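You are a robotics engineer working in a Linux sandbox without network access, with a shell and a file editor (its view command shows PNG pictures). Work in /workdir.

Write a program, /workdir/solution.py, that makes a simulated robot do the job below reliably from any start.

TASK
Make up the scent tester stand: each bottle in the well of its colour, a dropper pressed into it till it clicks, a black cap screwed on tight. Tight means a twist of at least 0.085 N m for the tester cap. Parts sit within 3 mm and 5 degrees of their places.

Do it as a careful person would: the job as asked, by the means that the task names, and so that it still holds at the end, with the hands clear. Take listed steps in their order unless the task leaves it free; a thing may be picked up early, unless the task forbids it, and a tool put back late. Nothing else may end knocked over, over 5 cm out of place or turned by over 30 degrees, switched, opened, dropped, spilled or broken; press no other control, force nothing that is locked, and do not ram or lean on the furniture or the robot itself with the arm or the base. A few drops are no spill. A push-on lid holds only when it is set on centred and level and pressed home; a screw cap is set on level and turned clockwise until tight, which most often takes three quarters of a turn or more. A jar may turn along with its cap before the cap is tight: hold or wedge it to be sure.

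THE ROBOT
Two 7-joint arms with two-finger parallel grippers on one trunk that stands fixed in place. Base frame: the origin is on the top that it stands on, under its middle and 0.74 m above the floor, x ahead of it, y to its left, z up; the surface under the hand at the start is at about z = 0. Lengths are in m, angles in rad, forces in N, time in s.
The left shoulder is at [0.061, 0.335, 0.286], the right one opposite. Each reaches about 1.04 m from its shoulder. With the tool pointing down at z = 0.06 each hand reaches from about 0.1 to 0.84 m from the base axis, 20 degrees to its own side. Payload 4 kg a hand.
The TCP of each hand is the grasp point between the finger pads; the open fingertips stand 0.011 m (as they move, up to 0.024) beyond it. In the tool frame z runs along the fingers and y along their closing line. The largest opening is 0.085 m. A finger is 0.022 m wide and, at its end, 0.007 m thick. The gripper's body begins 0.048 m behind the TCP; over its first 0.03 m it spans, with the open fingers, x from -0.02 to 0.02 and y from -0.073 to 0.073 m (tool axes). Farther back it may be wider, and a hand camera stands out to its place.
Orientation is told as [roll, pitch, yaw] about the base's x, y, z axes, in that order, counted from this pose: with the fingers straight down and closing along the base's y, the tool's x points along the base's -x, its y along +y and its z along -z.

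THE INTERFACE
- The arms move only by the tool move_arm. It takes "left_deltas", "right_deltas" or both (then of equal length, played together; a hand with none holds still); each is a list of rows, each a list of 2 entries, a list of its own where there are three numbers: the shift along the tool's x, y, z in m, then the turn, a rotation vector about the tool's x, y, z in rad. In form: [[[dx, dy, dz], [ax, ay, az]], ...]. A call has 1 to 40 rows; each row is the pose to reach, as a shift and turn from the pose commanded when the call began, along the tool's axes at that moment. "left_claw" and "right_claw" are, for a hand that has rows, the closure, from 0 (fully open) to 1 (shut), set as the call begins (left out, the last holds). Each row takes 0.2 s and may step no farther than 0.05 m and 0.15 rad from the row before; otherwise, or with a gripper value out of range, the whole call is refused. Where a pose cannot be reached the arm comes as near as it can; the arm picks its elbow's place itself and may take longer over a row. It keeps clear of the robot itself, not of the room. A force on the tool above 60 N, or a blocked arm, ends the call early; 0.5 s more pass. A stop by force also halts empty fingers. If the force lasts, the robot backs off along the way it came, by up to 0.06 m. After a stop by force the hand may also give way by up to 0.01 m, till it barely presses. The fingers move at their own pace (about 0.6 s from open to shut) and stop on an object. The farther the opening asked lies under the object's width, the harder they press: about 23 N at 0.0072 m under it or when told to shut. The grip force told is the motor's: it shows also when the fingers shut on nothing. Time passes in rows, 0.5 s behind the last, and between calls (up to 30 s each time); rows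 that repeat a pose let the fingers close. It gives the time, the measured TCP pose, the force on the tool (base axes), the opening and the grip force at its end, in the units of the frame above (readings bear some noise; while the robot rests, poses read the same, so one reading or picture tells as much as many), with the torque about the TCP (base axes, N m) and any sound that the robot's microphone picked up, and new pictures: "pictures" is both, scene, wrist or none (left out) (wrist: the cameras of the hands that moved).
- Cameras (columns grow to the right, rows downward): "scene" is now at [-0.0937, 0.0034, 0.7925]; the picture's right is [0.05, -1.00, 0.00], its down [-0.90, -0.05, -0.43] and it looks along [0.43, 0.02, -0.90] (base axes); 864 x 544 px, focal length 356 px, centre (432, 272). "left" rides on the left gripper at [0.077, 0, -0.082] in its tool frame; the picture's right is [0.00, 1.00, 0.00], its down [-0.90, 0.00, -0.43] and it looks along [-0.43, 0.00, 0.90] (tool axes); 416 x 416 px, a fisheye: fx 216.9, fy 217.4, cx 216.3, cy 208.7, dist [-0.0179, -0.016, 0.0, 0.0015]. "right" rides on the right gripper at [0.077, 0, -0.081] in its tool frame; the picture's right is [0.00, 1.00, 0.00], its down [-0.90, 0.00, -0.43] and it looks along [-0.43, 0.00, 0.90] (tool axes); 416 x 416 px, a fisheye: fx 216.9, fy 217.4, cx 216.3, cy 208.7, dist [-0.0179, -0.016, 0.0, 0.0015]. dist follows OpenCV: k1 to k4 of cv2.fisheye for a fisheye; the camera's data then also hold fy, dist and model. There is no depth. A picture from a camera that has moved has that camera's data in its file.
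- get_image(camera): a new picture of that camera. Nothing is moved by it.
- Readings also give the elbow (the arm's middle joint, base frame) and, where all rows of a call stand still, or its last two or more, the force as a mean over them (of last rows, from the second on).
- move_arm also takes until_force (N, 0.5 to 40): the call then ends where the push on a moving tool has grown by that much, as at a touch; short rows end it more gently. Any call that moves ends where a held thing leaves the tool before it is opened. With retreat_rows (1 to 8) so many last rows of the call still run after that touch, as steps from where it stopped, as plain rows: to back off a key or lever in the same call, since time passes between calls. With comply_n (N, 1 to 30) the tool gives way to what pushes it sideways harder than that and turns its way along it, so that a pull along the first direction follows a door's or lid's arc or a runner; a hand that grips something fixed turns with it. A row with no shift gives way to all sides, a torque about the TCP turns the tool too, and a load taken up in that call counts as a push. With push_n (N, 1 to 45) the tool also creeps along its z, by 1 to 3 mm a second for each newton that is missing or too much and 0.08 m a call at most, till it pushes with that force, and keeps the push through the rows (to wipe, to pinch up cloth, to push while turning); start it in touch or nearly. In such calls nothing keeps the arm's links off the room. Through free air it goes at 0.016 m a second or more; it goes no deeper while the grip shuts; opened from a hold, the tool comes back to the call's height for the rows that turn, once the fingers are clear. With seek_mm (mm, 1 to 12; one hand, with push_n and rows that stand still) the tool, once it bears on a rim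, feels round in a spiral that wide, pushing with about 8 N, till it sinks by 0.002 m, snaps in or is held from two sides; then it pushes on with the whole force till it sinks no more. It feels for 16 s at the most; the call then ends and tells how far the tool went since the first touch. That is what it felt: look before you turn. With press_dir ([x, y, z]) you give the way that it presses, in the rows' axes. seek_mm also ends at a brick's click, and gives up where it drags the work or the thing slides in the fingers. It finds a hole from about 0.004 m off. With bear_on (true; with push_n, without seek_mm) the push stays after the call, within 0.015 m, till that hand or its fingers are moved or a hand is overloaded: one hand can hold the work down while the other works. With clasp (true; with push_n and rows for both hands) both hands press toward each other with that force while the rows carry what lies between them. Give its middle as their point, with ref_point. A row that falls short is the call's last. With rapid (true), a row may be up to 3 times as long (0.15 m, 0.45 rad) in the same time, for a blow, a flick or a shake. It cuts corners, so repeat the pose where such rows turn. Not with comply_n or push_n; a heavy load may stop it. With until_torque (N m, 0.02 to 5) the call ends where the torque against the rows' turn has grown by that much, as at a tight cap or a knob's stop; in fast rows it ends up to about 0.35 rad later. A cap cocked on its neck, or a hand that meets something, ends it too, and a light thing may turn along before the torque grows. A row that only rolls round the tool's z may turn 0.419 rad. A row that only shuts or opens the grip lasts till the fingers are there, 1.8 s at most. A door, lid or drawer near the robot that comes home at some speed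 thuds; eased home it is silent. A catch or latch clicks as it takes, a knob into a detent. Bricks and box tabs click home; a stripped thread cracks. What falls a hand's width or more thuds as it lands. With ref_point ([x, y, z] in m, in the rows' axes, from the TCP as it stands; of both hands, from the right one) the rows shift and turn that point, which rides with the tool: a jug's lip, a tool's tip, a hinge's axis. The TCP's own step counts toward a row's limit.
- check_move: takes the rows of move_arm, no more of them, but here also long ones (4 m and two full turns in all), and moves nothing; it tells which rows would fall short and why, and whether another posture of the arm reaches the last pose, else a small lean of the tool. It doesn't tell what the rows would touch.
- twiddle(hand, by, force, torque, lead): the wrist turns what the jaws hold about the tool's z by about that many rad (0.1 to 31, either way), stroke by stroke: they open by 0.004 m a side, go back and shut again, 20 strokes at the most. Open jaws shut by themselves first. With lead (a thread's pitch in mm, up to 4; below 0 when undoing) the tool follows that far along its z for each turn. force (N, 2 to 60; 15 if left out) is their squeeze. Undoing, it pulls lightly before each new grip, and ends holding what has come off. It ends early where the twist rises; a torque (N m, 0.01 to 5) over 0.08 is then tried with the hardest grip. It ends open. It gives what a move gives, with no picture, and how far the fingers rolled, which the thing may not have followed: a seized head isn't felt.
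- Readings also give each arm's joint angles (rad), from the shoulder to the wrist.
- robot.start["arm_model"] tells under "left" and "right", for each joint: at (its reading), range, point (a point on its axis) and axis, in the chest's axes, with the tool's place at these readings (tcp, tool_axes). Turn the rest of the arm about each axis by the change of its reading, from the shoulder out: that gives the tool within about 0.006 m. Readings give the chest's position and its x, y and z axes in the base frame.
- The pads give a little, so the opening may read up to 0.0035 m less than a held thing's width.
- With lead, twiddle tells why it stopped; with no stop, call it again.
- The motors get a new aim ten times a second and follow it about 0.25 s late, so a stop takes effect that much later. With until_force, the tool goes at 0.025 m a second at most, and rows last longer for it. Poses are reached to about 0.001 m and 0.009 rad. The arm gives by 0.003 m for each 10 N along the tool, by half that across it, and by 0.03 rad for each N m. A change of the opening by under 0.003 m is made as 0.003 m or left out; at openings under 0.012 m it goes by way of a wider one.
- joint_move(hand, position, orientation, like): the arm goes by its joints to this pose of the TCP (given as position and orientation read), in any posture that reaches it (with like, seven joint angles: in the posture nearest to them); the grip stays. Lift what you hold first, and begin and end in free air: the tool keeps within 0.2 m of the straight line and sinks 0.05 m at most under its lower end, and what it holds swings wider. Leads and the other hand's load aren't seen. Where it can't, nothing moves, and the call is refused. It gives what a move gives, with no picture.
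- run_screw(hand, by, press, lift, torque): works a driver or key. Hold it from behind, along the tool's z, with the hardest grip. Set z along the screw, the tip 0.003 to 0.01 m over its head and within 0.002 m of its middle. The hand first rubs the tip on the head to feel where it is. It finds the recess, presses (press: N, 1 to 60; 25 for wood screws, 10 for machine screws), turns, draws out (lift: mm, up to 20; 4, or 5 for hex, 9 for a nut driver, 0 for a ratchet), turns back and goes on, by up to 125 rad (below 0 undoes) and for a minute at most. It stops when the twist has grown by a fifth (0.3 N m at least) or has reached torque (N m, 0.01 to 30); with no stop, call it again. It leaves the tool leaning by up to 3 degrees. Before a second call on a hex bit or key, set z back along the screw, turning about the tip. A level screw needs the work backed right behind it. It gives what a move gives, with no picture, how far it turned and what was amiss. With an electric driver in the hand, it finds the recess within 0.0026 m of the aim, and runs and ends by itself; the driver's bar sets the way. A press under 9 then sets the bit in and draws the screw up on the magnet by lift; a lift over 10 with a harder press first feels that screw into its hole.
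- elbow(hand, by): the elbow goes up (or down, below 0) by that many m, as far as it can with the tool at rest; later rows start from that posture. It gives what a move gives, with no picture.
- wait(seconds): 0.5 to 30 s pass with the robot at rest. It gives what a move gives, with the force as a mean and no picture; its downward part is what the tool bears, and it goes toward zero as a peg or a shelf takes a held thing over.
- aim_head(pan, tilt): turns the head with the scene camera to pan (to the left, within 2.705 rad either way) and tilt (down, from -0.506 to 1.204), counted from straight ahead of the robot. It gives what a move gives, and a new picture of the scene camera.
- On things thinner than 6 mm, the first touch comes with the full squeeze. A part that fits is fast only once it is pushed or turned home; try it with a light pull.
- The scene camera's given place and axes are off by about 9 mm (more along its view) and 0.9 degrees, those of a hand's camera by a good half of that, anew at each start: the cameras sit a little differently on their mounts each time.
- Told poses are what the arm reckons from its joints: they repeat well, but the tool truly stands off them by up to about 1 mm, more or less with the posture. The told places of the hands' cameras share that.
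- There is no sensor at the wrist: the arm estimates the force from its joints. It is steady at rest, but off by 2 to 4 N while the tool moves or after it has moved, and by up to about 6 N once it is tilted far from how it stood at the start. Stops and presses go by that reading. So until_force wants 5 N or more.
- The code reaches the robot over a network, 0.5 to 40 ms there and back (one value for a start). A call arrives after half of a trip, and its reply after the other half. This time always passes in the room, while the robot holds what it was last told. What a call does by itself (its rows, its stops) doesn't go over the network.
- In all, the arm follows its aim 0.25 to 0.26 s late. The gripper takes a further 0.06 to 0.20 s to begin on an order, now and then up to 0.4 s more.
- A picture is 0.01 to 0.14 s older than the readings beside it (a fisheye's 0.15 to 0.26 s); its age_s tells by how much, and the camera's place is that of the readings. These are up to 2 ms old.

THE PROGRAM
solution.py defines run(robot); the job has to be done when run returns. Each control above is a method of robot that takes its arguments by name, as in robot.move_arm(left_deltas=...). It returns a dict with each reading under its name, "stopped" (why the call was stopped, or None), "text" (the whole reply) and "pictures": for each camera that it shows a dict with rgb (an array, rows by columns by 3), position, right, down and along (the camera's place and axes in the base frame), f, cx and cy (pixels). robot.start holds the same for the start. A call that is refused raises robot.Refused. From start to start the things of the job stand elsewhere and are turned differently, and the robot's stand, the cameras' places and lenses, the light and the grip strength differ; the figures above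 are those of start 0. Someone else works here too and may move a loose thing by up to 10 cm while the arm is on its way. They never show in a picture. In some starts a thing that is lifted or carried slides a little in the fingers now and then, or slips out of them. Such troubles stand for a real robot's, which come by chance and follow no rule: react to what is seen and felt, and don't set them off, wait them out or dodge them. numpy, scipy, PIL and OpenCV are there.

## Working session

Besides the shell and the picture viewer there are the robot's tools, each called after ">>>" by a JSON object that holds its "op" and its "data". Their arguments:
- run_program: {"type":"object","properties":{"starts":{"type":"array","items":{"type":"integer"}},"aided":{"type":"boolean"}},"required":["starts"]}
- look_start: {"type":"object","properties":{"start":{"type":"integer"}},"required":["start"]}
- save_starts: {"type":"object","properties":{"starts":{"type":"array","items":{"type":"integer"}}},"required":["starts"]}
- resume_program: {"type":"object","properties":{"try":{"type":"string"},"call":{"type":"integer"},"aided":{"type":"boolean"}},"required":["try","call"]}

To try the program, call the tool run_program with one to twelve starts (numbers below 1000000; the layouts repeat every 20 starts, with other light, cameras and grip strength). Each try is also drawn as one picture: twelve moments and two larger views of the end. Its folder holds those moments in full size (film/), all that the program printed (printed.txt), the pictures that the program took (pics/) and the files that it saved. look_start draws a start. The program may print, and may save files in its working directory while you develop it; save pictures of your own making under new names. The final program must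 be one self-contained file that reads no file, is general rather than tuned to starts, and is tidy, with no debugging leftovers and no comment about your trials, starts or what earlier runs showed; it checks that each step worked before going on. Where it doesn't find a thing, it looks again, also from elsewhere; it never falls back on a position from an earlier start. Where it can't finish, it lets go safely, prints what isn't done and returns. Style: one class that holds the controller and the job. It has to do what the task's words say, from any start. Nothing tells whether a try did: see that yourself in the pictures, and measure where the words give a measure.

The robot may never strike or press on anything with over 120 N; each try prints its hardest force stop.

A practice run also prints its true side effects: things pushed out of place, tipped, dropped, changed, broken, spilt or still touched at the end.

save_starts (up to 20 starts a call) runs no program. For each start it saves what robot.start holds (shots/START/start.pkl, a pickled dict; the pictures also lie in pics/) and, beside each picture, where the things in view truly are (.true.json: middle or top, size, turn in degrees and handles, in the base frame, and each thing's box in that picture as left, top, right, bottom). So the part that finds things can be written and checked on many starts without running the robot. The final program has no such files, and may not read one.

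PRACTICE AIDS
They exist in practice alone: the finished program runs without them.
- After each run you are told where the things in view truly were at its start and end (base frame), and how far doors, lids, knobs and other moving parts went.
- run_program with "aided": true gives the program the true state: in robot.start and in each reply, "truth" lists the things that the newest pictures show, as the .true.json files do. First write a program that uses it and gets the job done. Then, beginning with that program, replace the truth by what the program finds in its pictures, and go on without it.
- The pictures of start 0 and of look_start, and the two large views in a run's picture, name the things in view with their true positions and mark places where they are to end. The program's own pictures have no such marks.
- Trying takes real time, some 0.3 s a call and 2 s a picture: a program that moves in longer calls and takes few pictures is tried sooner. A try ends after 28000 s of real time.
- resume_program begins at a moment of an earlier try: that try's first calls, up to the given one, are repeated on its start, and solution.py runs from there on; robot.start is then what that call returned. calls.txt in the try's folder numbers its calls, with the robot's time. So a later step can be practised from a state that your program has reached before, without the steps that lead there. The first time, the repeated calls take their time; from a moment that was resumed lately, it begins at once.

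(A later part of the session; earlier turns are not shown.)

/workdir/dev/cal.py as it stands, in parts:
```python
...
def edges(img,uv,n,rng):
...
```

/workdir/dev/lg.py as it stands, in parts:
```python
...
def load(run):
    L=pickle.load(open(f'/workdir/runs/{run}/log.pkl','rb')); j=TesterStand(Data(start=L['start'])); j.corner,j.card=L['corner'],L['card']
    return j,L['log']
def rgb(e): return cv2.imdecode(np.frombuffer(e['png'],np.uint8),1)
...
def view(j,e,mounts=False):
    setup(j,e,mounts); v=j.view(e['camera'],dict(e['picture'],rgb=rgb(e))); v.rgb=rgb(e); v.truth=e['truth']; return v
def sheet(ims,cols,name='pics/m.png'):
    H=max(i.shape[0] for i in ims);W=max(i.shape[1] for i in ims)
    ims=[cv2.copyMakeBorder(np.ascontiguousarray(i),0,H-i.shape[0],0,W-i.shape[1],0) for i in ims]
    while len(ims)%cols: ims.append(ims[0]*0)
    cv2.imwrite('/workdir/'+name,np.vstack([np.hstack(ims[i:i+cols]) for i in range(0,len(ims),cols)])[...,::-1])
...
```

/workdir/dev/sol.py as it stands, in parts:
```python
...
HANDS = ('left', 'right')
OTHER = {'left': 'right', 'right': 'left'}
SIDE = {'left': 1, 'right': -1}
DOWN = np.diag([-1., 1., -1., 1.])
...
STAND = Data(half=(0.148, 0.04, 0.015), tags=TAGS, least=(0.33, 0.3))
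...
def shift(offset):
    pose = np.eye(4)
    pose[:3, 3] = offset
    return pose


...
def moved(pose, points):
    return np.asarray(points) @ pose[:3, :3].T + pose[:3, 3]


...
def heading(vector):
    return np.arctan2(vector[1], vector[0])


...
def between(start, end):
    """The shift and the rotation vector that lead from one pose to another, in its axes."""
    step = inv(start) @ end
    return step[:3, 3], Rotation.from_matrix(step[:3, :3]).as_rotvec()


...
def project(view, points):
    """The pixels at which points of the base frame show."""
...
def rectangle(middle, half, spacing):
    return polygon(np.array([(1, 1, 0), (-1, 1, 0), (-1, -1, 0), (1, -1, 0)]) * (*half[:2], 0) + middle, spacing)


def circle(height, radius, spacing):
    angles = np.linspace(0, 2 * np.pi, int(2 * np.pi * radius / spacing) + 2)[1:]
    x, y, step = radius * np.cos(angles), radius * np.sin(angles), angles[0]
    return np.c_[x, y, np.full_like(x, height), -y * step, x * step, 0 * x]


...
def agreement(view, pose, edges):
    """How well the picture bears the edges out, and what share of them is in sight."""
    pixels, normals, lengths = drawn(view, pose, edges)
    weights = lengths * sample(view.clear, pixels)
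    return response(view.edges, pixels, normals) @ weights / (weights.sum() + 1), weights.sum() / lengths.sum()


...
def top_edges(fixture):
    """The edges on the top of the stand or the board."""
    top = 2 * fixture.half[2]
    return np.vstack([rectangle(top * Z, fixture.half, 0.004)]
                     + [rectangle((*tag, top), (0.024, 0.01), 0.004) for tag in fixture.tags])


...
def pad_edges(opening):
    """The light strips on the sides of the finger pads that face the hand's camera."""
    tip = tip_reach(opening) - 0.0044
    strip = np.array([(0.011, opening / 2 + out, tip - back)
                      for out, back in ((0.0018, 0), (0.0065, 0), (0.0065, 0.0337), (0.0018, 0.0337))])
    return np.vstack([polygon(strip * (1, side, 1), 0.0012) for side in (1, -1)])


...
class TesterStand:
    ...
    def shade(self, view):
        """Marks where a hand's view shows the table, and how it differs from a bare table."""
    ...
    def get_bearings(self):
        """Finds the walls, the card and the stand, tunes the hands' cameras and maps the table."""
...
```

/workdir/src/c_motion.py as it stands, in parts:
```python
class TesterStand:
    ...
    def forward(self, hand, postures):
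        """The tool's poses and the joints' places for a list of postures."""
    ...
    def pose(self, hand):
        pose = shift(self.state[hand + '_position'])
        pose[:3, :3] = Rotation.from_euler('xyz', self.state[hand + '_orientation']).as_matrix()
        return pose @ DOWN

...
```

>>> {"op": "run_program", "data": {"starts": [1012,1013,1014,1015,1016,1017,1018,1019]}}

```text
start 1012: the program ran to its end; ended at 1318 s after 705 calls; force stops 0; side effects: none; picture: runs/019_start1012/film.png
truly, at the start (base frame, m): tester stand middle [0.468, 0.244, 0.015], turned -99.0 degrees; jasmine tester middle [0.251, 0.161, 0.037], turned -44.0 degrees; orange tester middle [0.348, 0.364, 0.037], turned 142.0 degrees; apple tester middle [0.285, 0.464, 0.037], turned -28.0 degrees; peony tester middle [0.249, 0.243, 0.037], turned 84.0 degrees; sandalwood tester middle [0.415, 0.465, 0.037], turned -166.0 degrees; dropper insert middle [0.312, -0.386, 0.007], turned -128.0 degrees; tester cap middle [0.536, -0.201, 0.013], turned 164.0 degrees; dropper insert middle [0.311, 0.017, 0.007], turned -151.0 degrees; tester cap middle [0.276, -0.092, 0.013], turned -87.0 degrees; dropper insert middle [0.49, -0.391, 0.007], turned -89.0 degrees; tester cap middle [0.069, -0.103, 0.013], turned 147.0 degrees; dropper insert middle [0.346, 0.062, 0.007], turned -90.0 degrees; tester cap middle [0.236, -0.003, 0.013], turned 140.0 degrees; dropper insert middle [0.514, -0.053, 0.007], turned -89.0 degrees; tester cap middle [0.163, -0.286, 0.013], turned 2.0 degrees
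truly, at the end (base frame, m): tester stand middle [0.468, 0.244, 0.015], turned -99.0 degrees; jasmine tester middle [0.491, 0.354, 0.049], turned 82.0 degrees; orange tester middle [0.482, 0.299, 0.049], turned 79.0 degrees; apple tester middle [0.474, 0.243, 0.049], turned -7.0 degrees; peony tester middle [0.465, 0.188, 0.049], turned 83.0 degrees; sandalwood tester middle [0.456, 0.133, 0.049], turned 80.0 degrees; tester cap middle [0.482, 0.299, 0.09], turned 140.0 degrees; tester cap middle [0.474, 0.243, 0.09], turned 113.0 degrees; tester cap middle [0.456, 0.133, 0.09], turned 22.0 degrees; tester cap middle [0.491, 0.354, 0.09], turned 140.0 degrees; tester cap middle [0.465, 0.188, 0.09], turned 22.0 degrees

start 1013: the program ran to its end; ended at 1382 s after 736 calls; force stops 0; side effects: none; picture: runs/019_start1013/film.png
truly, at the start (base frame, m): tester stand middle [0.278, 0.157, 0.015], turned 18.0 degrees; jasmine tester middle [0.426, 0.3, 0.037], turned -38.0 degrees; orange tester middle [0.397, 0.362, 0.037], turned -1.0 degrees; apple tester middle [0.191, 0.314, 0.037], turned -33.0 degrees; peony tester middle [0.325, 0.306, 0.037], turned 111.0 degrees; sandalwood tester middle [0.222, 0.43, 0.037], turned -27.0 degrees; dropper insert middle [0.509, -0.105, 0.008], turned -166.0 degrees; tester cap middle [0.276, -0.003, 0.013], turned -152.0 degrees; dropper insert middle [0.258, -0.244, 0.007], turned 26.0 degrees; tester cap middle [0.402, -0.298, 0.013], turned 23.0 degrees; dropper insert middle [0.387, -0.117, 0.007], turned -35.0 degrees; tester cap middle [0.476, -0.246, 0.013], turned -80.0 degrees; dropper insert middle [0.413, -0.239, 0.007], turned 25.0 degrees; tester cap middle [0.437, -0.019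, 0.013], turned 83.0 degrees; dropper insert middle [0.341, -0.283, 0.007], turned -94.0 degrees; tester cap middle [0.352, -0.059, 0.013], turned 113.0 degrees
truly, at the end (base frame, m): tester stand middle [0.278, 0.157, 0.015], turned 18.0 degrees; jasmine tester middle [0.17, 0.127, 0.049], turned -72.0 degrees; orange tester middle [0.223, 0.144, 0.049], turned -162.0 degrees; apple tester middle [0.277, 0.161, 0.049], turned 109.0 degrees; peony tester middle [0.33, 0.179, 0.049], turned -162.0 degrees; sandalwood tester middle [0.383, 0.196, 0.049], turned -71.0 degrees; tester cap middle [0.17, 0.127, 0.09], turned 48.0 degrees; dropper insert middle [0.223, 0.144, 0.091], turned -177.0 degrees; tester cap middle [0.223, 0.144, 0.09], turned 63.0 degrees; tester cap middle [0.277, 0.161, 0.09], turned -52.0 degrees; tester cap middle [0.383, 0.196, 0.09], turned 19.0 degrees; tester cap middle [0.33, 0.179, 0.09], turned 19.0 degrees
Setback at 159 s: the bottle slipped out of the right hand

start 1014: the program ran to its end; ended at 1290 s after 707 calls; force stops 0; side effects: none; picture: runs/019_start1014/film.png
truly, at the start (base frame, m): tester stand middle [0.356, 0.207, 0.015], turned 51.0 degrees; jasmine tester middle [0.549, 0.463, 0.037], turned -128.0 degrees; orange tester middle [0.515, 0.302, 0.037], turned 7.0 degrees; apple tester middle [0.446, 0.548, 0.037], turned -162.0 degrees; peony tester middle [0.472, 0.416, 0.037], turned 16.0 degrees; sandalwood tester middle [0.134, 0.483, 0.037], turned -162.0 degrees; dropper insert middle [0.147, -0.23, 0.007], turned -178.0 degrees; tester cap middle [0.305, -0.15, 0.013], turned -49.0 degrees; dropper insert middle [0.164, -0.07, 0.007], turned -164.0 degrees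; tester cap middle [0.233, -0.119, 0.013], turned 1.0 degrees; dropper insert middle [0.192, 0.19, 0.007], turned 37.0 degrees; tester cap middle [0.171, -0.162, 0.013], turned 113.0 degrees; dropper insert middle [0.406, 0.015, 0.007], turned -72.0 degrees; tester cap middle [0.185, 0.001, 0.013], turned -18.0 degrees; dropper insert middle [0.441, -0.219, 0.007], turned -50.0 degrees; tester cap middle [0.365, -0.282, 0.013], turned 12.0 degrees
truly, at the end (base frame, m): tester stand middle [0.356, 0.207, 0.015], turned 51.0 degrees; jasmine tester middle [0.282, 0.123, 0.049], turned 142.0 degrees; orange tester middle [0.317, 0.167, 0.049], turned 51.0 degrees; apple tester middle [0.352, 0.21, 0.049], turned -128.0 degrees; peony tester middle [0.387, 0.254, 0.049], turned -38.0 degrees; sandalwood tester middle [0.421, 0.298, 0.049], turned -128.0 degrees; tester cap middle [0.421, 0.298, 0.09], turned 142.0 degrees; tester cap middle [0.352, 0.21, 0.09], turned 23.0 degrees; tester cap middle [0.317, 0.167, 0.09], turned 20.0 degrees; tester cap middle [0.282, 0.123, 0.09], turned -158.0 degrees; dropper insert middle [0.387, 0.254, 0.091], turned -84.0 degrees; tester cap middle [0.387, 0.254, 0.09], turned 111.0 degrees

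start 1015: the program ran to its end; ended at 1476 s after 749 calls; force stops 0; side effects: none; picture: runs/019_start1015/film.png
truly, at the start (base frame, m): tester stand middle [0.261, 0.231, 0.015], turned -178.0 degrees; jasmine tester middle [0.154, 0.325, 0.037], turned 121.0 degrees; orange tester middle [0.305, 0.435, 0.037], turned 79.0 degrees; apple tester middle [0.311, -0.068, 0.037], turned -171.0 degrees; peony tester middle [0.517, 0.335, 0.037], turned 168.0 degrees; sandalwood tester middle [0.452, 0.303, 0.037], turned 114.0 degrees; dropper insert middle [0.397, -0.092, 0.007], turned 100.0 degrees; tester cap middle [0.385, 0.054, 0.013], turned -154.0 degrees; dropper insert middle [0.17, -0.207, 0.007], turned -94.0 degrees; tester cap middle [0.454, -0.256, 0.013], turned 21.0 degrees; dropper insert middle [0.577, -0.274, 0.007], turned -111.0 degrees; tester cap middle [0.473, -0.05, 0.013], turned -147.0 degrees; dropper insert middle [0.257, -0.226, 0.007], turned 163.0 degrees; tester cap middle [0.296, 0.024, 0.013], turned 100.0 degrees; dropper insert middle [0.214, -0.122, 0.007], turned -3.0 degrees; tester cap middle [0.285, -0.277, 0.013], turned 109.0 degrees
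truly, at the end (base frame, m): tester stand middle [0.261, 0.231, 0.015], turned -178.0 degrees; jasmine tester middle [0.373, 0.23, 0.049], turned 92.0 degrees; orange tester middle [0.317, 0.228, 0.049], turned 94.0 degrees; apple tester middle [0.261, 0.226, 0.049], turned -87.0 degrees; peony tester middle [0.206, 0.223, 0.049], turned -177.0 degrees; sandalwood tester middle [0.149, 0.222, 0.049], turned -87.0 degrees; tester cap middle [0.317, 0.228, 0.09], turned 35.0 degrees; tester cap middle [0.261, 0.226, 0.09], turned 22.0 degrees; tester cap middle [0.373, 0.23, 0.09], turned -18.0 degrees; tester cap middle [0.206, 0.223, 0.09], turned 47.0 degrees; tester cap middle [0.149, 0.222, 0.09], turned 152.0 degrees

start 1016: the program ran to its end; ended at 1348 s after 740 calls; force stops 0; side effects: none; picture: runs/019_start1016/film.png
truly, at the start (base frame, m): tester stand middle [0.29, 0.234, 0.015], turned -179.0 degrees; jasmine tester middle [0.426, 0.373, 0.037], turned 164.0 degrees; orange tester middle [0.368, 0.374, 0.037], turned -54.0 degrees; apple tester middle [0.479, 0.377, 0.037], turned -7.0 degrees; peony tester middle [0.201, 0.459, 0.037], turned -49.0 degrees; sandalwood tester middle [0.218, 0.361, 0.037], turned 19.0 degrees; dropper insert middle [0.421, -0.087, 0.007], turned 175.0 degrees; tester cap middle [0.338, 0.079, 0.013], turned -92.0 degrees; dropper insert middle [0.505, -0.034, 0.007], turned 108.0 degrees; tester cap middle [0.358, -0.3, 0.013], turned 92.0 degrees; dropper insert middle [0.236, -0.108, 0.007], turned -56.0 degrees; tester cap middle [0.411, -0.033, 0.013], turned -126.0 degrees; dropper insert middle [0.254, -0.413, 0.008], turned 70.0 degrees; tester cap middle [0.18,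 -0.282, 0.013], turned 59.0 degrees; dropper insert middle [0.447, 0.017, 0.008], turned 7.0 degrees; tester cap middle [0.286, -0.019, 0.013], turned -47.0 degrees
truly, at the end (base frame, m): tester stand middle [0.29, 0.234, 0.015], turned -179.0 degrees; jasmine tester middle [0.402, 0.23, 0.049], turned 3.0 degrees; orange tester middle [0.345, 0.229, 0.049], turned -90.0 degrees; apple tester middle [0.289, 0.229, 0.049], turned 0.0 degrees; peony tester middle [0.233, 0.228, 0.049], turned -88.0 degrees; sandalwood tester middle [0.178, 0.228, 0.049], turned 90.0 degrees; tester cap middle [0.178, 0.228, 0.09], turned 107.0 degrees; tester cap middle [0.345, 0.229, 0.09], turned 31.0 degrees; tester cap middle [0.233, 0.228, 0.09], turned -67.0 degrees; tester cap middle [0.289, 0.229, 0.09], turned 43.0 degrees; tester cap middle [0.402, 0.23, 0.09], turned -26.0 degrees

start 1017: the program ran to its end; ended at 217 s after 126 calls; force stops 0; side effects: none; picture: runs/019_start1017/film.png
truly, at the start (base frame, m): tester stand middle [0.334, 0.055, 0.015], turned -89.0 degrees; jasmine tester middle [0.403, 0.396, 0.037], turned -32.0 degrees; orange tester middle [0.196, 0.068, 0.037], turned 70.0 degrees; apple tester middle [0.409, 0.256, 0.037], turned -138.0 degrees; peony tester middle [0.314, 0.339, 0.037], turned 152.0 degrees; sandalwood tester middle [0.19, 0.127, 0.037], turned -111.0 degrees; dropper insert middle [0.194, 0.012, 0.007], turned 159.0 degrees; tester cap middle [0.163, -0.319, 0.013], turned -86.0 degrees; dropper insert middle [0.417, 0.195, 0.007], turned -100.0 degrees; tester cap middle [0.419, -0.265, 0.013], turned 25.0 degrees; dropper insert middle [0.192, -0.095, 0.007], turned -80.0 degrees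; tester cap middle [0.436, -0.097, 0.013], turned -113.0 degrees; dropper insert middle [0.482, 0.049, 0.007], turned 148.0 degrees; tester cap middle [0.471, -0.408, 0.013], turned 158.0 degrees; dropper insert middle [0.425, 0.109, 0.007], turned 87.0 degrees; tester cap middle [0.519, -0.113, 0.013], turned 133.0 degrees
truly, at the end (base frame, m): tester stand middle [0.334, 0.055, 0.015], turned -89.0 degrees; jasmine tester middle [0.403, 0.396, 0.037], turned -32.0 degrees; orange tester middle [0.196, 0.068, 0.037], turned 70.0 degrees; apple tester middle [0.409, 0.256, 0.037], turned -138.0 degrees; peony tester middle [0.314, 0.339, 0.037], turned 152.0 degrees; sandalwood tester middle [0.19, 0.127, 0.037], turned -111.0 degrees; dropper insert middle [0.194, 0.012, 0.007], turned 159.0 degrees; tester cap middle [0.163, -0.319, 0.013], turned -86.0 degrees; dropper insert middle [0.417, 0.195, 0.007], turned -100.0 degrees; tester cap middle [0.419, -0.265, 0.013], turned 25.0 degrees; dropper insert middle [0.192, -0.095, 0.007], turned -80.0 degrees; tester cap middle [0.436, -0.097, 0.013], turned -113.0 degrees; dropper insert middle [0.482, 0.049, 0.007], turned 148.0 degrees; tester cap middle [0.471, -0.408, 0.013], turned 158.0 degrees; dropper insert middle [0.425, 0.109, 0.007], turned 87.0 degrees; tester cap middle [0.519, -0.113, 0.013], turned 133.0 degrees
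Setback at 52 s: the left camera does not show the stand where it should be
Setback at 106 s: the left camera does not show the stand where it should be
Setback at 158 s: the left camera does not show the stand where it should be
Setback at 211 s: the left camera does not show the stand where it should be
Not done: well 1 lacks its bottle, dropper, cap.
Not done: well 2 lacks its bottle, dropper, cap.
Not done: well 3 lacks its bottle, dropper, cap.
Not done: well 4 lacks its bottle, dropper, cap.
Not done: well 5 lacks its bottle, dropper, cap.

start 1018: the program ran to its end; ended at 1359 s after 715 calls; force stops 0; side effects: none; picture: runs/019_start1018/film.png
truly, at the start (base frame, m): tester stand middle [0.326, 0.018, 0.015], turned -87.0 degrees; jasmine tester middle [0.499, -0.048, 0.037], turned 82.0 degrees; orange tester middle [0.192, -0.002, 0.037], turned -165.0 degrees; apple tester middle [0.334, 0.248, 0.037], turned 24.0 degrees; peony tester middle [0.455, 0.188, 0.037], turned -29.0 degrees; sandalwood tester middle [0.181, 0.223, 0.037], turned 94.0 degrees; dropper insert middle [0.2, -0.133, 0.007], turned 159.0 degrees; tester cap middle [0.216, -0.336, 0.013], turned -125.0 degrees; dropper insert middle [0.211, -0.18, 0.007], turned 84.0 degrees; tester cap middle [0.103, -0.046, 0.013], turned 59.0 degrees; dropper insert middle [0.486, -0.134, 0.007], turned 42.0 degrees; tester cap middle [0.598, -0.405, 0.013], turned -2.0 degrees; dropper insert middle [0.362, -0.324, 0.007], turned -54.0 degrees; tester cap middle [0.137, -0.286, 0.013], turned 3.0 degrees; dropper insert middle [0.422, 0.003, 0.008], turned -95.0 degrees; tester cap middle [0.413, -0.143, 0.013], turned 165.0 degrees
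truly, at the end (base frame, m): tester stand middle [0.326, 0.018, 0.015], turned -87.0 degrees; jasmine tester middle [0.326, 0.13, 0.049], turned -175.0 degrees; orange tester middle [0.329, 0.073, 0.049], turned -86.0 degrees; apple tester middle [0.332, 0.018, 0.049], turned 2.0 degrees; peony tester middle [0.334, -0.038, 0.049], turned 4.0 degrees; sandalwood tester middle [0.337, -0.094, 0.049], turned -175.0 degrees; tester cap middle [0.337, -0.094, 0.09], turned 6.0 degrees; tester cap middle [0.332, 0.018, 0.09], turned 45.0 degrees; tester cap middle [0.334, -0.038, 0.09], turned 94.0 degrees; tester cap middle [0.329, 0.073, 0.09], turned 33.0 degrees; tester cap middle [0.326, 0.13, 0.09], turned 95.0 degrees

start 1019: the program ran to its end; ended at 1321 s after 717 calls; force stops 0; side effects: none; picture: runs/019_start1019/film.png
truly, at the start (base frame, m): tester stand middle [0.258, -0.045, 0.015], turned 176.0 degrees; jasmine tester middle [0.249, 0.481, 0.037], turned 29.0 degrees; orange tester middle [0.391, 0.112, 0.037], turned 176.0 degrees; apple tester middle [0.21, 0.065, 0.037], turned 139.0 degrees; peony tester middle [0.238, 0.229, 0.037], turned 127.0 degrees; sandalwood tester middle [0.282, 0.112, 0.037], turned -173.0 degrees; dropper insert middle [0.464, -0.26, 0.007], turned 38.0 degrees; tester cap middle [0.192, 0.132, 0.013], turned -139.0 degrees; dropper insert middle [0.369, -0.334, 0.007], turned -96.0 degrees; tester cap middle [0.201, -0.292, 0.013], turned -75.0 degrees; dropper insert middle [0.302, -0.265, 0.007], turned -45.0 degrees; tester cap middle [0.28, 0.059, 0.013], turned -100.0 degrees; dropper insert middle [0.378, -0.226, 0.007], turned -92.0 degrees; tester cap middle [0.428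, -0.204, 0.013], turned 55.0 degrees; dropper insert middle [0.137, 0.079, 0.007], turned 155.0 degrees; tester cap middle [0.038, -0.194, 0.013], turned 88.0 degrees
truly, at the end (base frame, m): tester stand middle [0.258, -0.045, 0.015], turned 176.0 degrees; jasmine tester middle [0.369, -0.059, 0.049], turned -3.0 degrees; orange tester middle [0.313, -0.054, 0.049], turned 87.0 degrees; apple tester middle [0.257, -0.05, 0.049], turned 87.0 degrees; peony tester middle [0.201, -0.046, 0.049], turned 86.0 degrees; sandalwood tester middle [0.146, -0.042, 0.049], turned 177.0 degrees; tester cap middle [0.257, -0.05, 0.09], turned 86.0 degrees; tester cap middle [0.201, -0.046, 0.09], turned 26.0 degrees; tester cap middle [0.313, -0.054, 0.09], turned 102.0 degrees; dropper insert middle [0.146, -0.042, 0.091], turned -136.0 degrees; tester cap middle [0.369, -0.059, 0.09], turned -3.0 degrees; tester cap middle [0.146, -0.042, 0.09], turned 37.0 degrees
```

```bash
cd /workdir; ls runs/019_start1017/pics | head -40 | tr '\n' ' '; echo; cat runs/019_start1017/pics/$(ls runs/019_start1017/pics | grep left.json | sed -n 2p); echo; head -40 runs/019_start1017/calls.txt | tr '\n' ';'; python3 - <<'E'
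import cv2,glob,numpy as np
fs=sorted(glob.glob('/workdir/runs/019_start1017/pics/*.png'))
fs=[f for f in fs if 'scene' not in f and '/000' not in f][:10]
ims=[cv2.imread(f) for f in fs]
for im,f in zip(ims,fs): cv2.putText(im,f.split('/')[-1],(2,11),0,.4,(0,0,255),1)
cv2.imwrite('/workdir/pics/m.png',np.vstack([np.hstack(ims[:5]),np.hstack(ims[5:])]))
E
```

```text
000_left.json 000_left.png 000_right.json 000_right.png 000_scene.json 000_scene.png 001_scene.json 001_scene.png 004_left.json 004_left.png 008_left.json 008_left.png 012_right.json 012_right.png 015_right.json 015_right.png 019_right.json 019_right.png 022_right.json 022_right.png 026_left.json 026_left.png 030_left.json 030_left.png 034_left.json 034_left.png 038_left.json 038_left.png 039_scene.json 039_scene.png 043_left.json 043_left.png 047_left.json 047_left.png 050_right.json 050_right.png 054_right.json 054_right.png 058_right.json 058_right.png 
{"position": [0.4202, 0.359, 0.3311], "right": [-1.0, -0.0029, 0.0028], "down": [-0.0015, 0.901, 0.434], "along": [-0.0039, 0.434, -0.901], "f": 216.9, "cx": 216.3, "cy": 208.7, "fy": 217.4, "dist": [-0.0179, -0.016, 0.0, 0.0015], "model": "fisheye", "age_s": 0.238}
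1 1.2 s aim_head;2 4.7 s joint_move;3 5.7 s wait;4 5.8 s get_image;5 8.4 s joint_move;6 9.4 s wait;7 9.5 s get_image;8 13.1 s joint_move;9 14.1 s wait;10 14.1 s get_image;11 16.2 s joint_move;12 17.2 s wait;13 17.2 s get_image;14 21.1 s joint_move;15 22.1 s wait;16 22.1 s get_image;17 24.6 s joint_move;18 25.6 s wait;19 25.7 s get_image;20 31.4 s joint_move;21 32.4 s wait;22 32.5 s get_image;23 37.9 s joint_move;24 38.9 s wait;25 39.0 s get_image;26 44.9 s joint_move;27 45.9 s wait;28 46.0 s get_image;29 51.3 s joint_move;30 52.3 s wait;31 52.4 s get_image;32 53.8 s aim_head;33 57.9 s joint_move;34 58.9 s wait;35 59.0 s get_image;36 63.2 s joint_move;37 64.2 s wait;38 64.3 s get_image;39 67.4 s joint_move;40 68.5 s wait;
```

View /workdir/pics/m.png

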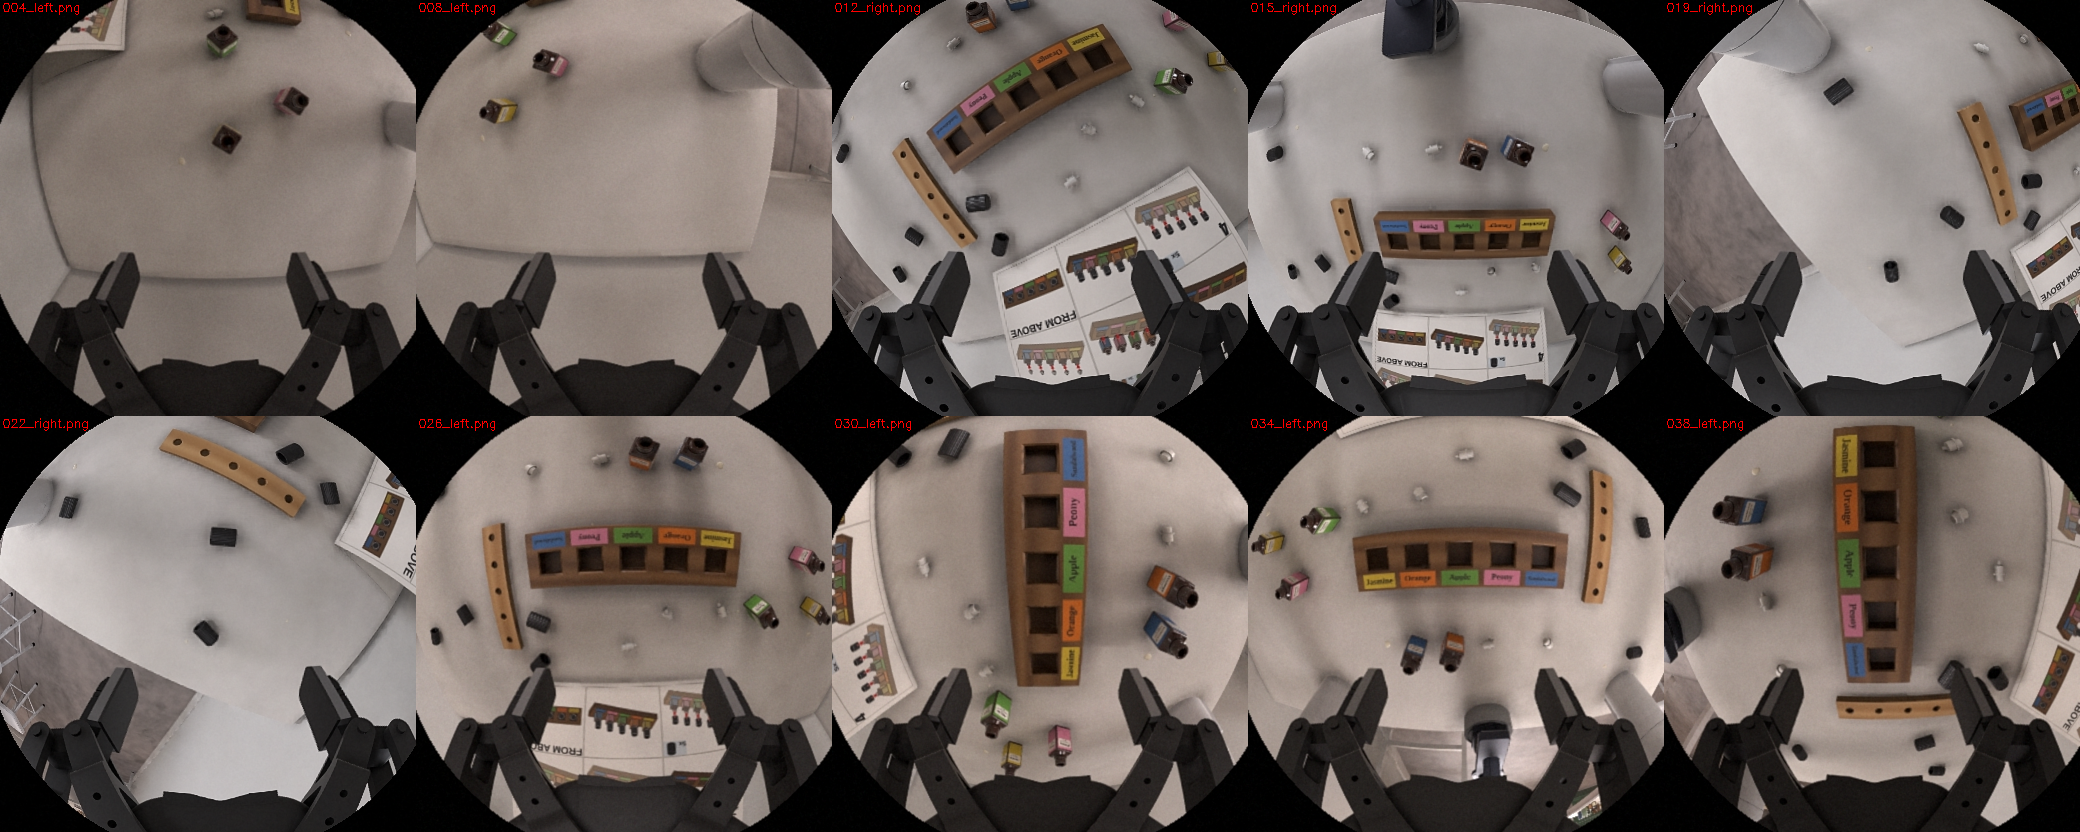

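>>> {"op": "save_starts", "data": {"starts": [1017]}}

```text
shots/1017: start.pkl, pics/000_scene.true.json, pics/000_right.true.json, pics/000_left.true.json
```

```bash
cd /workdir/dev; cat > rp.py <<'E'
# replays get_bearings on the pictures of an unlogged run
from lg import *
import json
class Replay(TesterStand):
    def __init__(s,run,k):
        st=pickle.load(open(f'/workdir/shots/{k}/start.pkl','rb')); super().__init__(Data(start=st)); s.state=dict(st)
        s.files=[f for f in sorted(glob.glob(f'/workdir/runs/{run}/pics/*.json')) if '/000_' not in f]
        s.told={h:inv(s.pose(h))@s.campose(st['pictures'][h]) for h in HANDS}
    @staticmethod
    def campose(p):
        T=shift(p['position']); T[:3,:3]=Rotation.from_matrix(np.array([p[a] for a in ('right','down','along')]).T).as_matrix(); return T
    def nextpic(s):
        f=s.files.pop(0); p=json.load(open(f)); p['rgb']=cv2.imread(f[:-4]+'png')[...,::-1]; return f.split('_')[-1][:-5],p
    def command(s,control,**k):
        return dict(pictures={'scene':s.nextpic()[1]})
    def look_at(s,target,height,hands=HANDS,roll=None):
        h,p=s.nextpic(); T=s.campose(p)@inv(s.told[h])
        s.state[h+'_position']=T[:3,3]; s.state[h+'_orientation']=Rotation.from_matrix((T@DOWN)[:3,:3]).as_euler('xyz')
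        o=OTHER[h]; q=np.r_[np.array([0.3*SIDE[o],-0.25,0,1.35,0,1.5])*s.arms[o].signs[:6],0]; P=s.forward(o,[q])[0][0]
        s.state[o+'_joint angles']=q; s.state[o+'_position']=P[:3,3]; s.state[o+'_orientation']=Rotation.from_matrix((P@DOWN)[:3,:3]).as_euler('xyz')
        v=s.shade(s.view(h,p)); v.rgb=p['rgb']; return [v]
def dr(v,pose,edges,col,im=None):
    im=np.ascontiguousarray(v.rgb.copy()) if im is None else im
    for p in project(v,moved(pose,edges[:,:3])): cv2.circle(im,(int(round(p[0])),int(round(p[1]))),0,col,-1)
    return im
E
cat > t_x.py <<'E'
from rp import *
ims=[]
class R(Replay):
    def calibrate(s,hand,views):
        print('stand',s.stand[:2,3],np.degrees(heading(s.stand[:3,0])),[round(agreement(v,s.stand,top_edges(STAND))[0],2) for v in views])
        ims.extend(dr(v,s.stand,top_edges(STAND),(255,0,0)) for v in views)
        try: super().calibrate(hand,views)
        finally:
            print(hand,[round(agreement(v,s.stand,top_edges(STAND))[0],2) for v in views],np.round(np.concatenate(between(s.told[hand],s.mounts[hand])),4),s.stand[:2,3])
            ims.extend(dr(v,v.tool,pad_edges(v.opening),(0,255,0),dr(v,s.stand,top_edges(STAND),(255,0,0))) for v in views)
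j=R('019_start1017',1017)
for _ in range(2):
    try: j.get_bearings()
    except RuntimeError as e: print(e)
sheet(ims[:8],4)
E
sleep 20; OMP_NUM_THREADS=1 python3 t_x.py
```

```text
stand [0.33533198 0.05159046] 90.97245997813265 [np.float64(0.35), np.float64(0.09), np.float64(0.14), np.float64(0.2)]
left [np.float64(0.44), np.float64(0.44), np.float64(0.42), np.float64(0.42)] [ 0.0022 -0.0016  0.0023 -0.0063  0.0001  0.0097] [0.33770566 0.05513754]
the left camera does not show the stand where it should be
stand [0.33640062 0.05520697] 90.88720896223062 [np.float64(0.36), np.float64(0.27), np.float64(0.4), np.float64(0.33)]
left [np.float64(0.39), np.float64(0.4), np.float64(0.43), np.float64(0.5)] [ 0.0096 -0.0016  0.0019 -0.0085 -0.0265  0.0098] [0.33717196 0.0552001 ]
the left camera does not show the stand where it should be
```

View /workdir/pics/m.png

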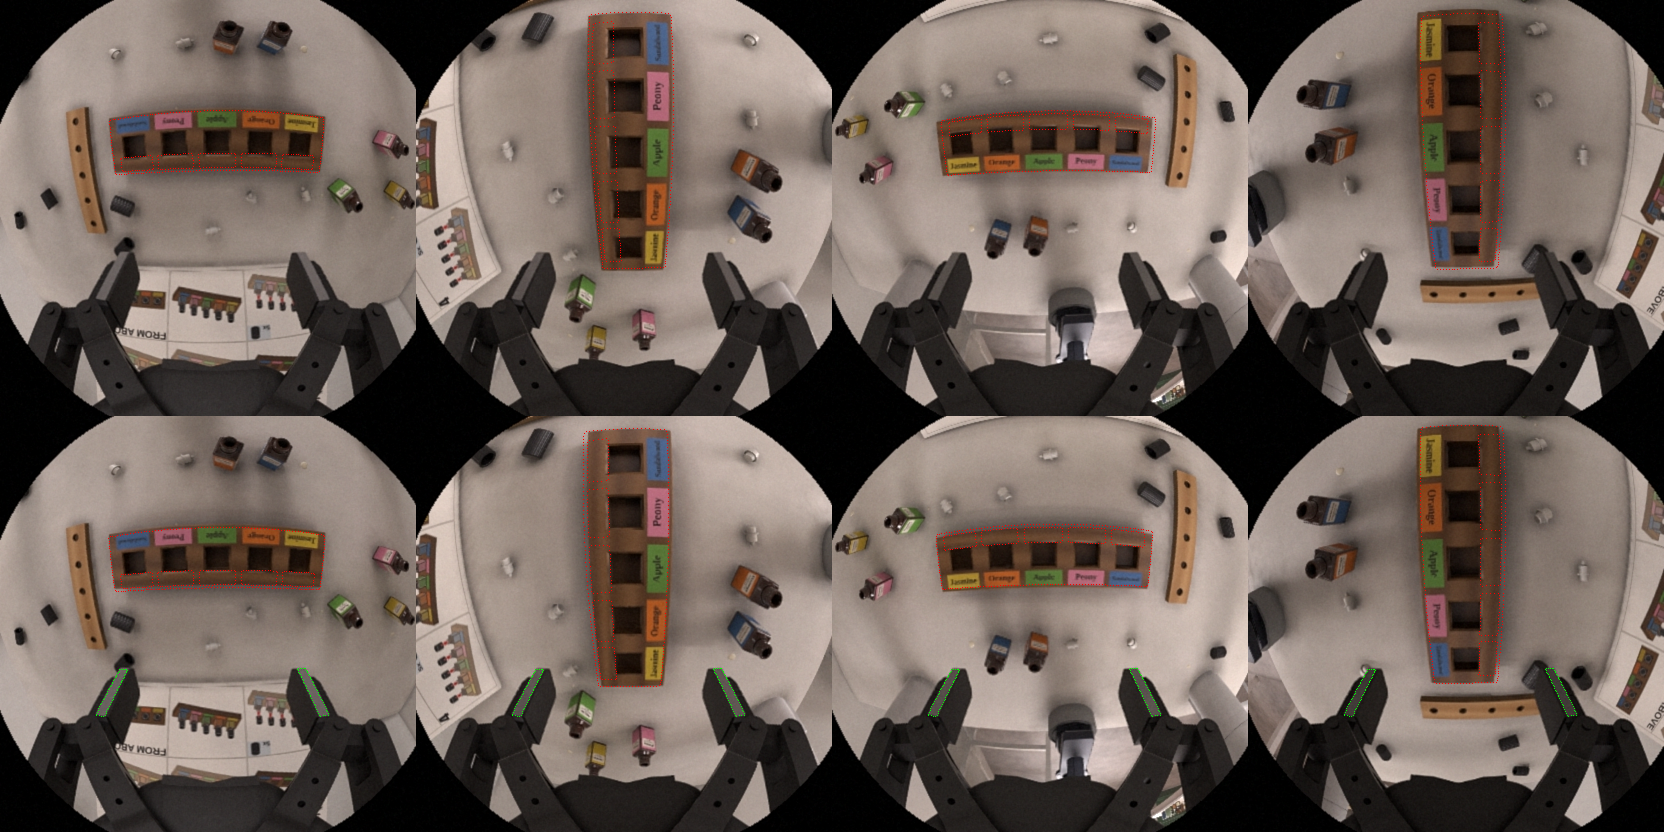

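```bash
cd /workdir/dev; cat > t_x.py <<'E'
from rp import *
import sol
ims=[]; al=sol.align
def spy(view,pose,edges,slide,doubt=0.02):
    f=al(view,pose,edges,slide,doubt); print(view.camera,pose[:2,3].round(3),round(np.degrees(heading(pose[:3,0]))),'->',f.pose[:2,3].round(3),round(np.degrees(heading(f.pose[:3,0])),1),round(f.score,2),round(f.share,2))
    ims.append(dr(view,pose,rectangle(.03*Z,STAND.half,.004),(0,0,255),dr(view,f.pose,edges,(255,0,0)))); return f
sol.align=spy
class R(Replay):
    def calibrate(s,hand,views): raise RuntimeError('x')
j=R('019_start1017',1017)
for _ in range(2):
    try: j.get_bearings()
    except RuntimeError as e: print(e,j.corner)
sheet([cv2.resize(i,None,fx=1.2,fy=1.2) for i in ims[:4]],4)
E
OMP_NUM_THREADS=1 python3 t_x.py
```

```text
right [0.324 0.059] 90 -> [0.306 0.069] 91.3 0.15 1.0
right [0.324 0.059] -90 -> [0.324 0.064] -89.0 0.54 1.0
right [0.324 0.059] 90 -> [0.335 0.052] 91.0 0.66 0.97
right [0.324 0.059] -90 -> [0.333 0.055] -89.0 0.62 0.97
x [0.784 0.679]
right [0.328 0.062] 90 -> [0.309 0.074] 90.9 0.21 1.0
right [0.328 0.062] -90 -> [0.326 0.066] -89.0 0.53 1.0
right [0.328 0.062] 90 -> [0.336 0.055] 90.9 0.68 1.0
right [0.328 0.062] -90 -> [0.334 0.056] -89.0 0.64 1.0
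x [0.784 0.678]
```

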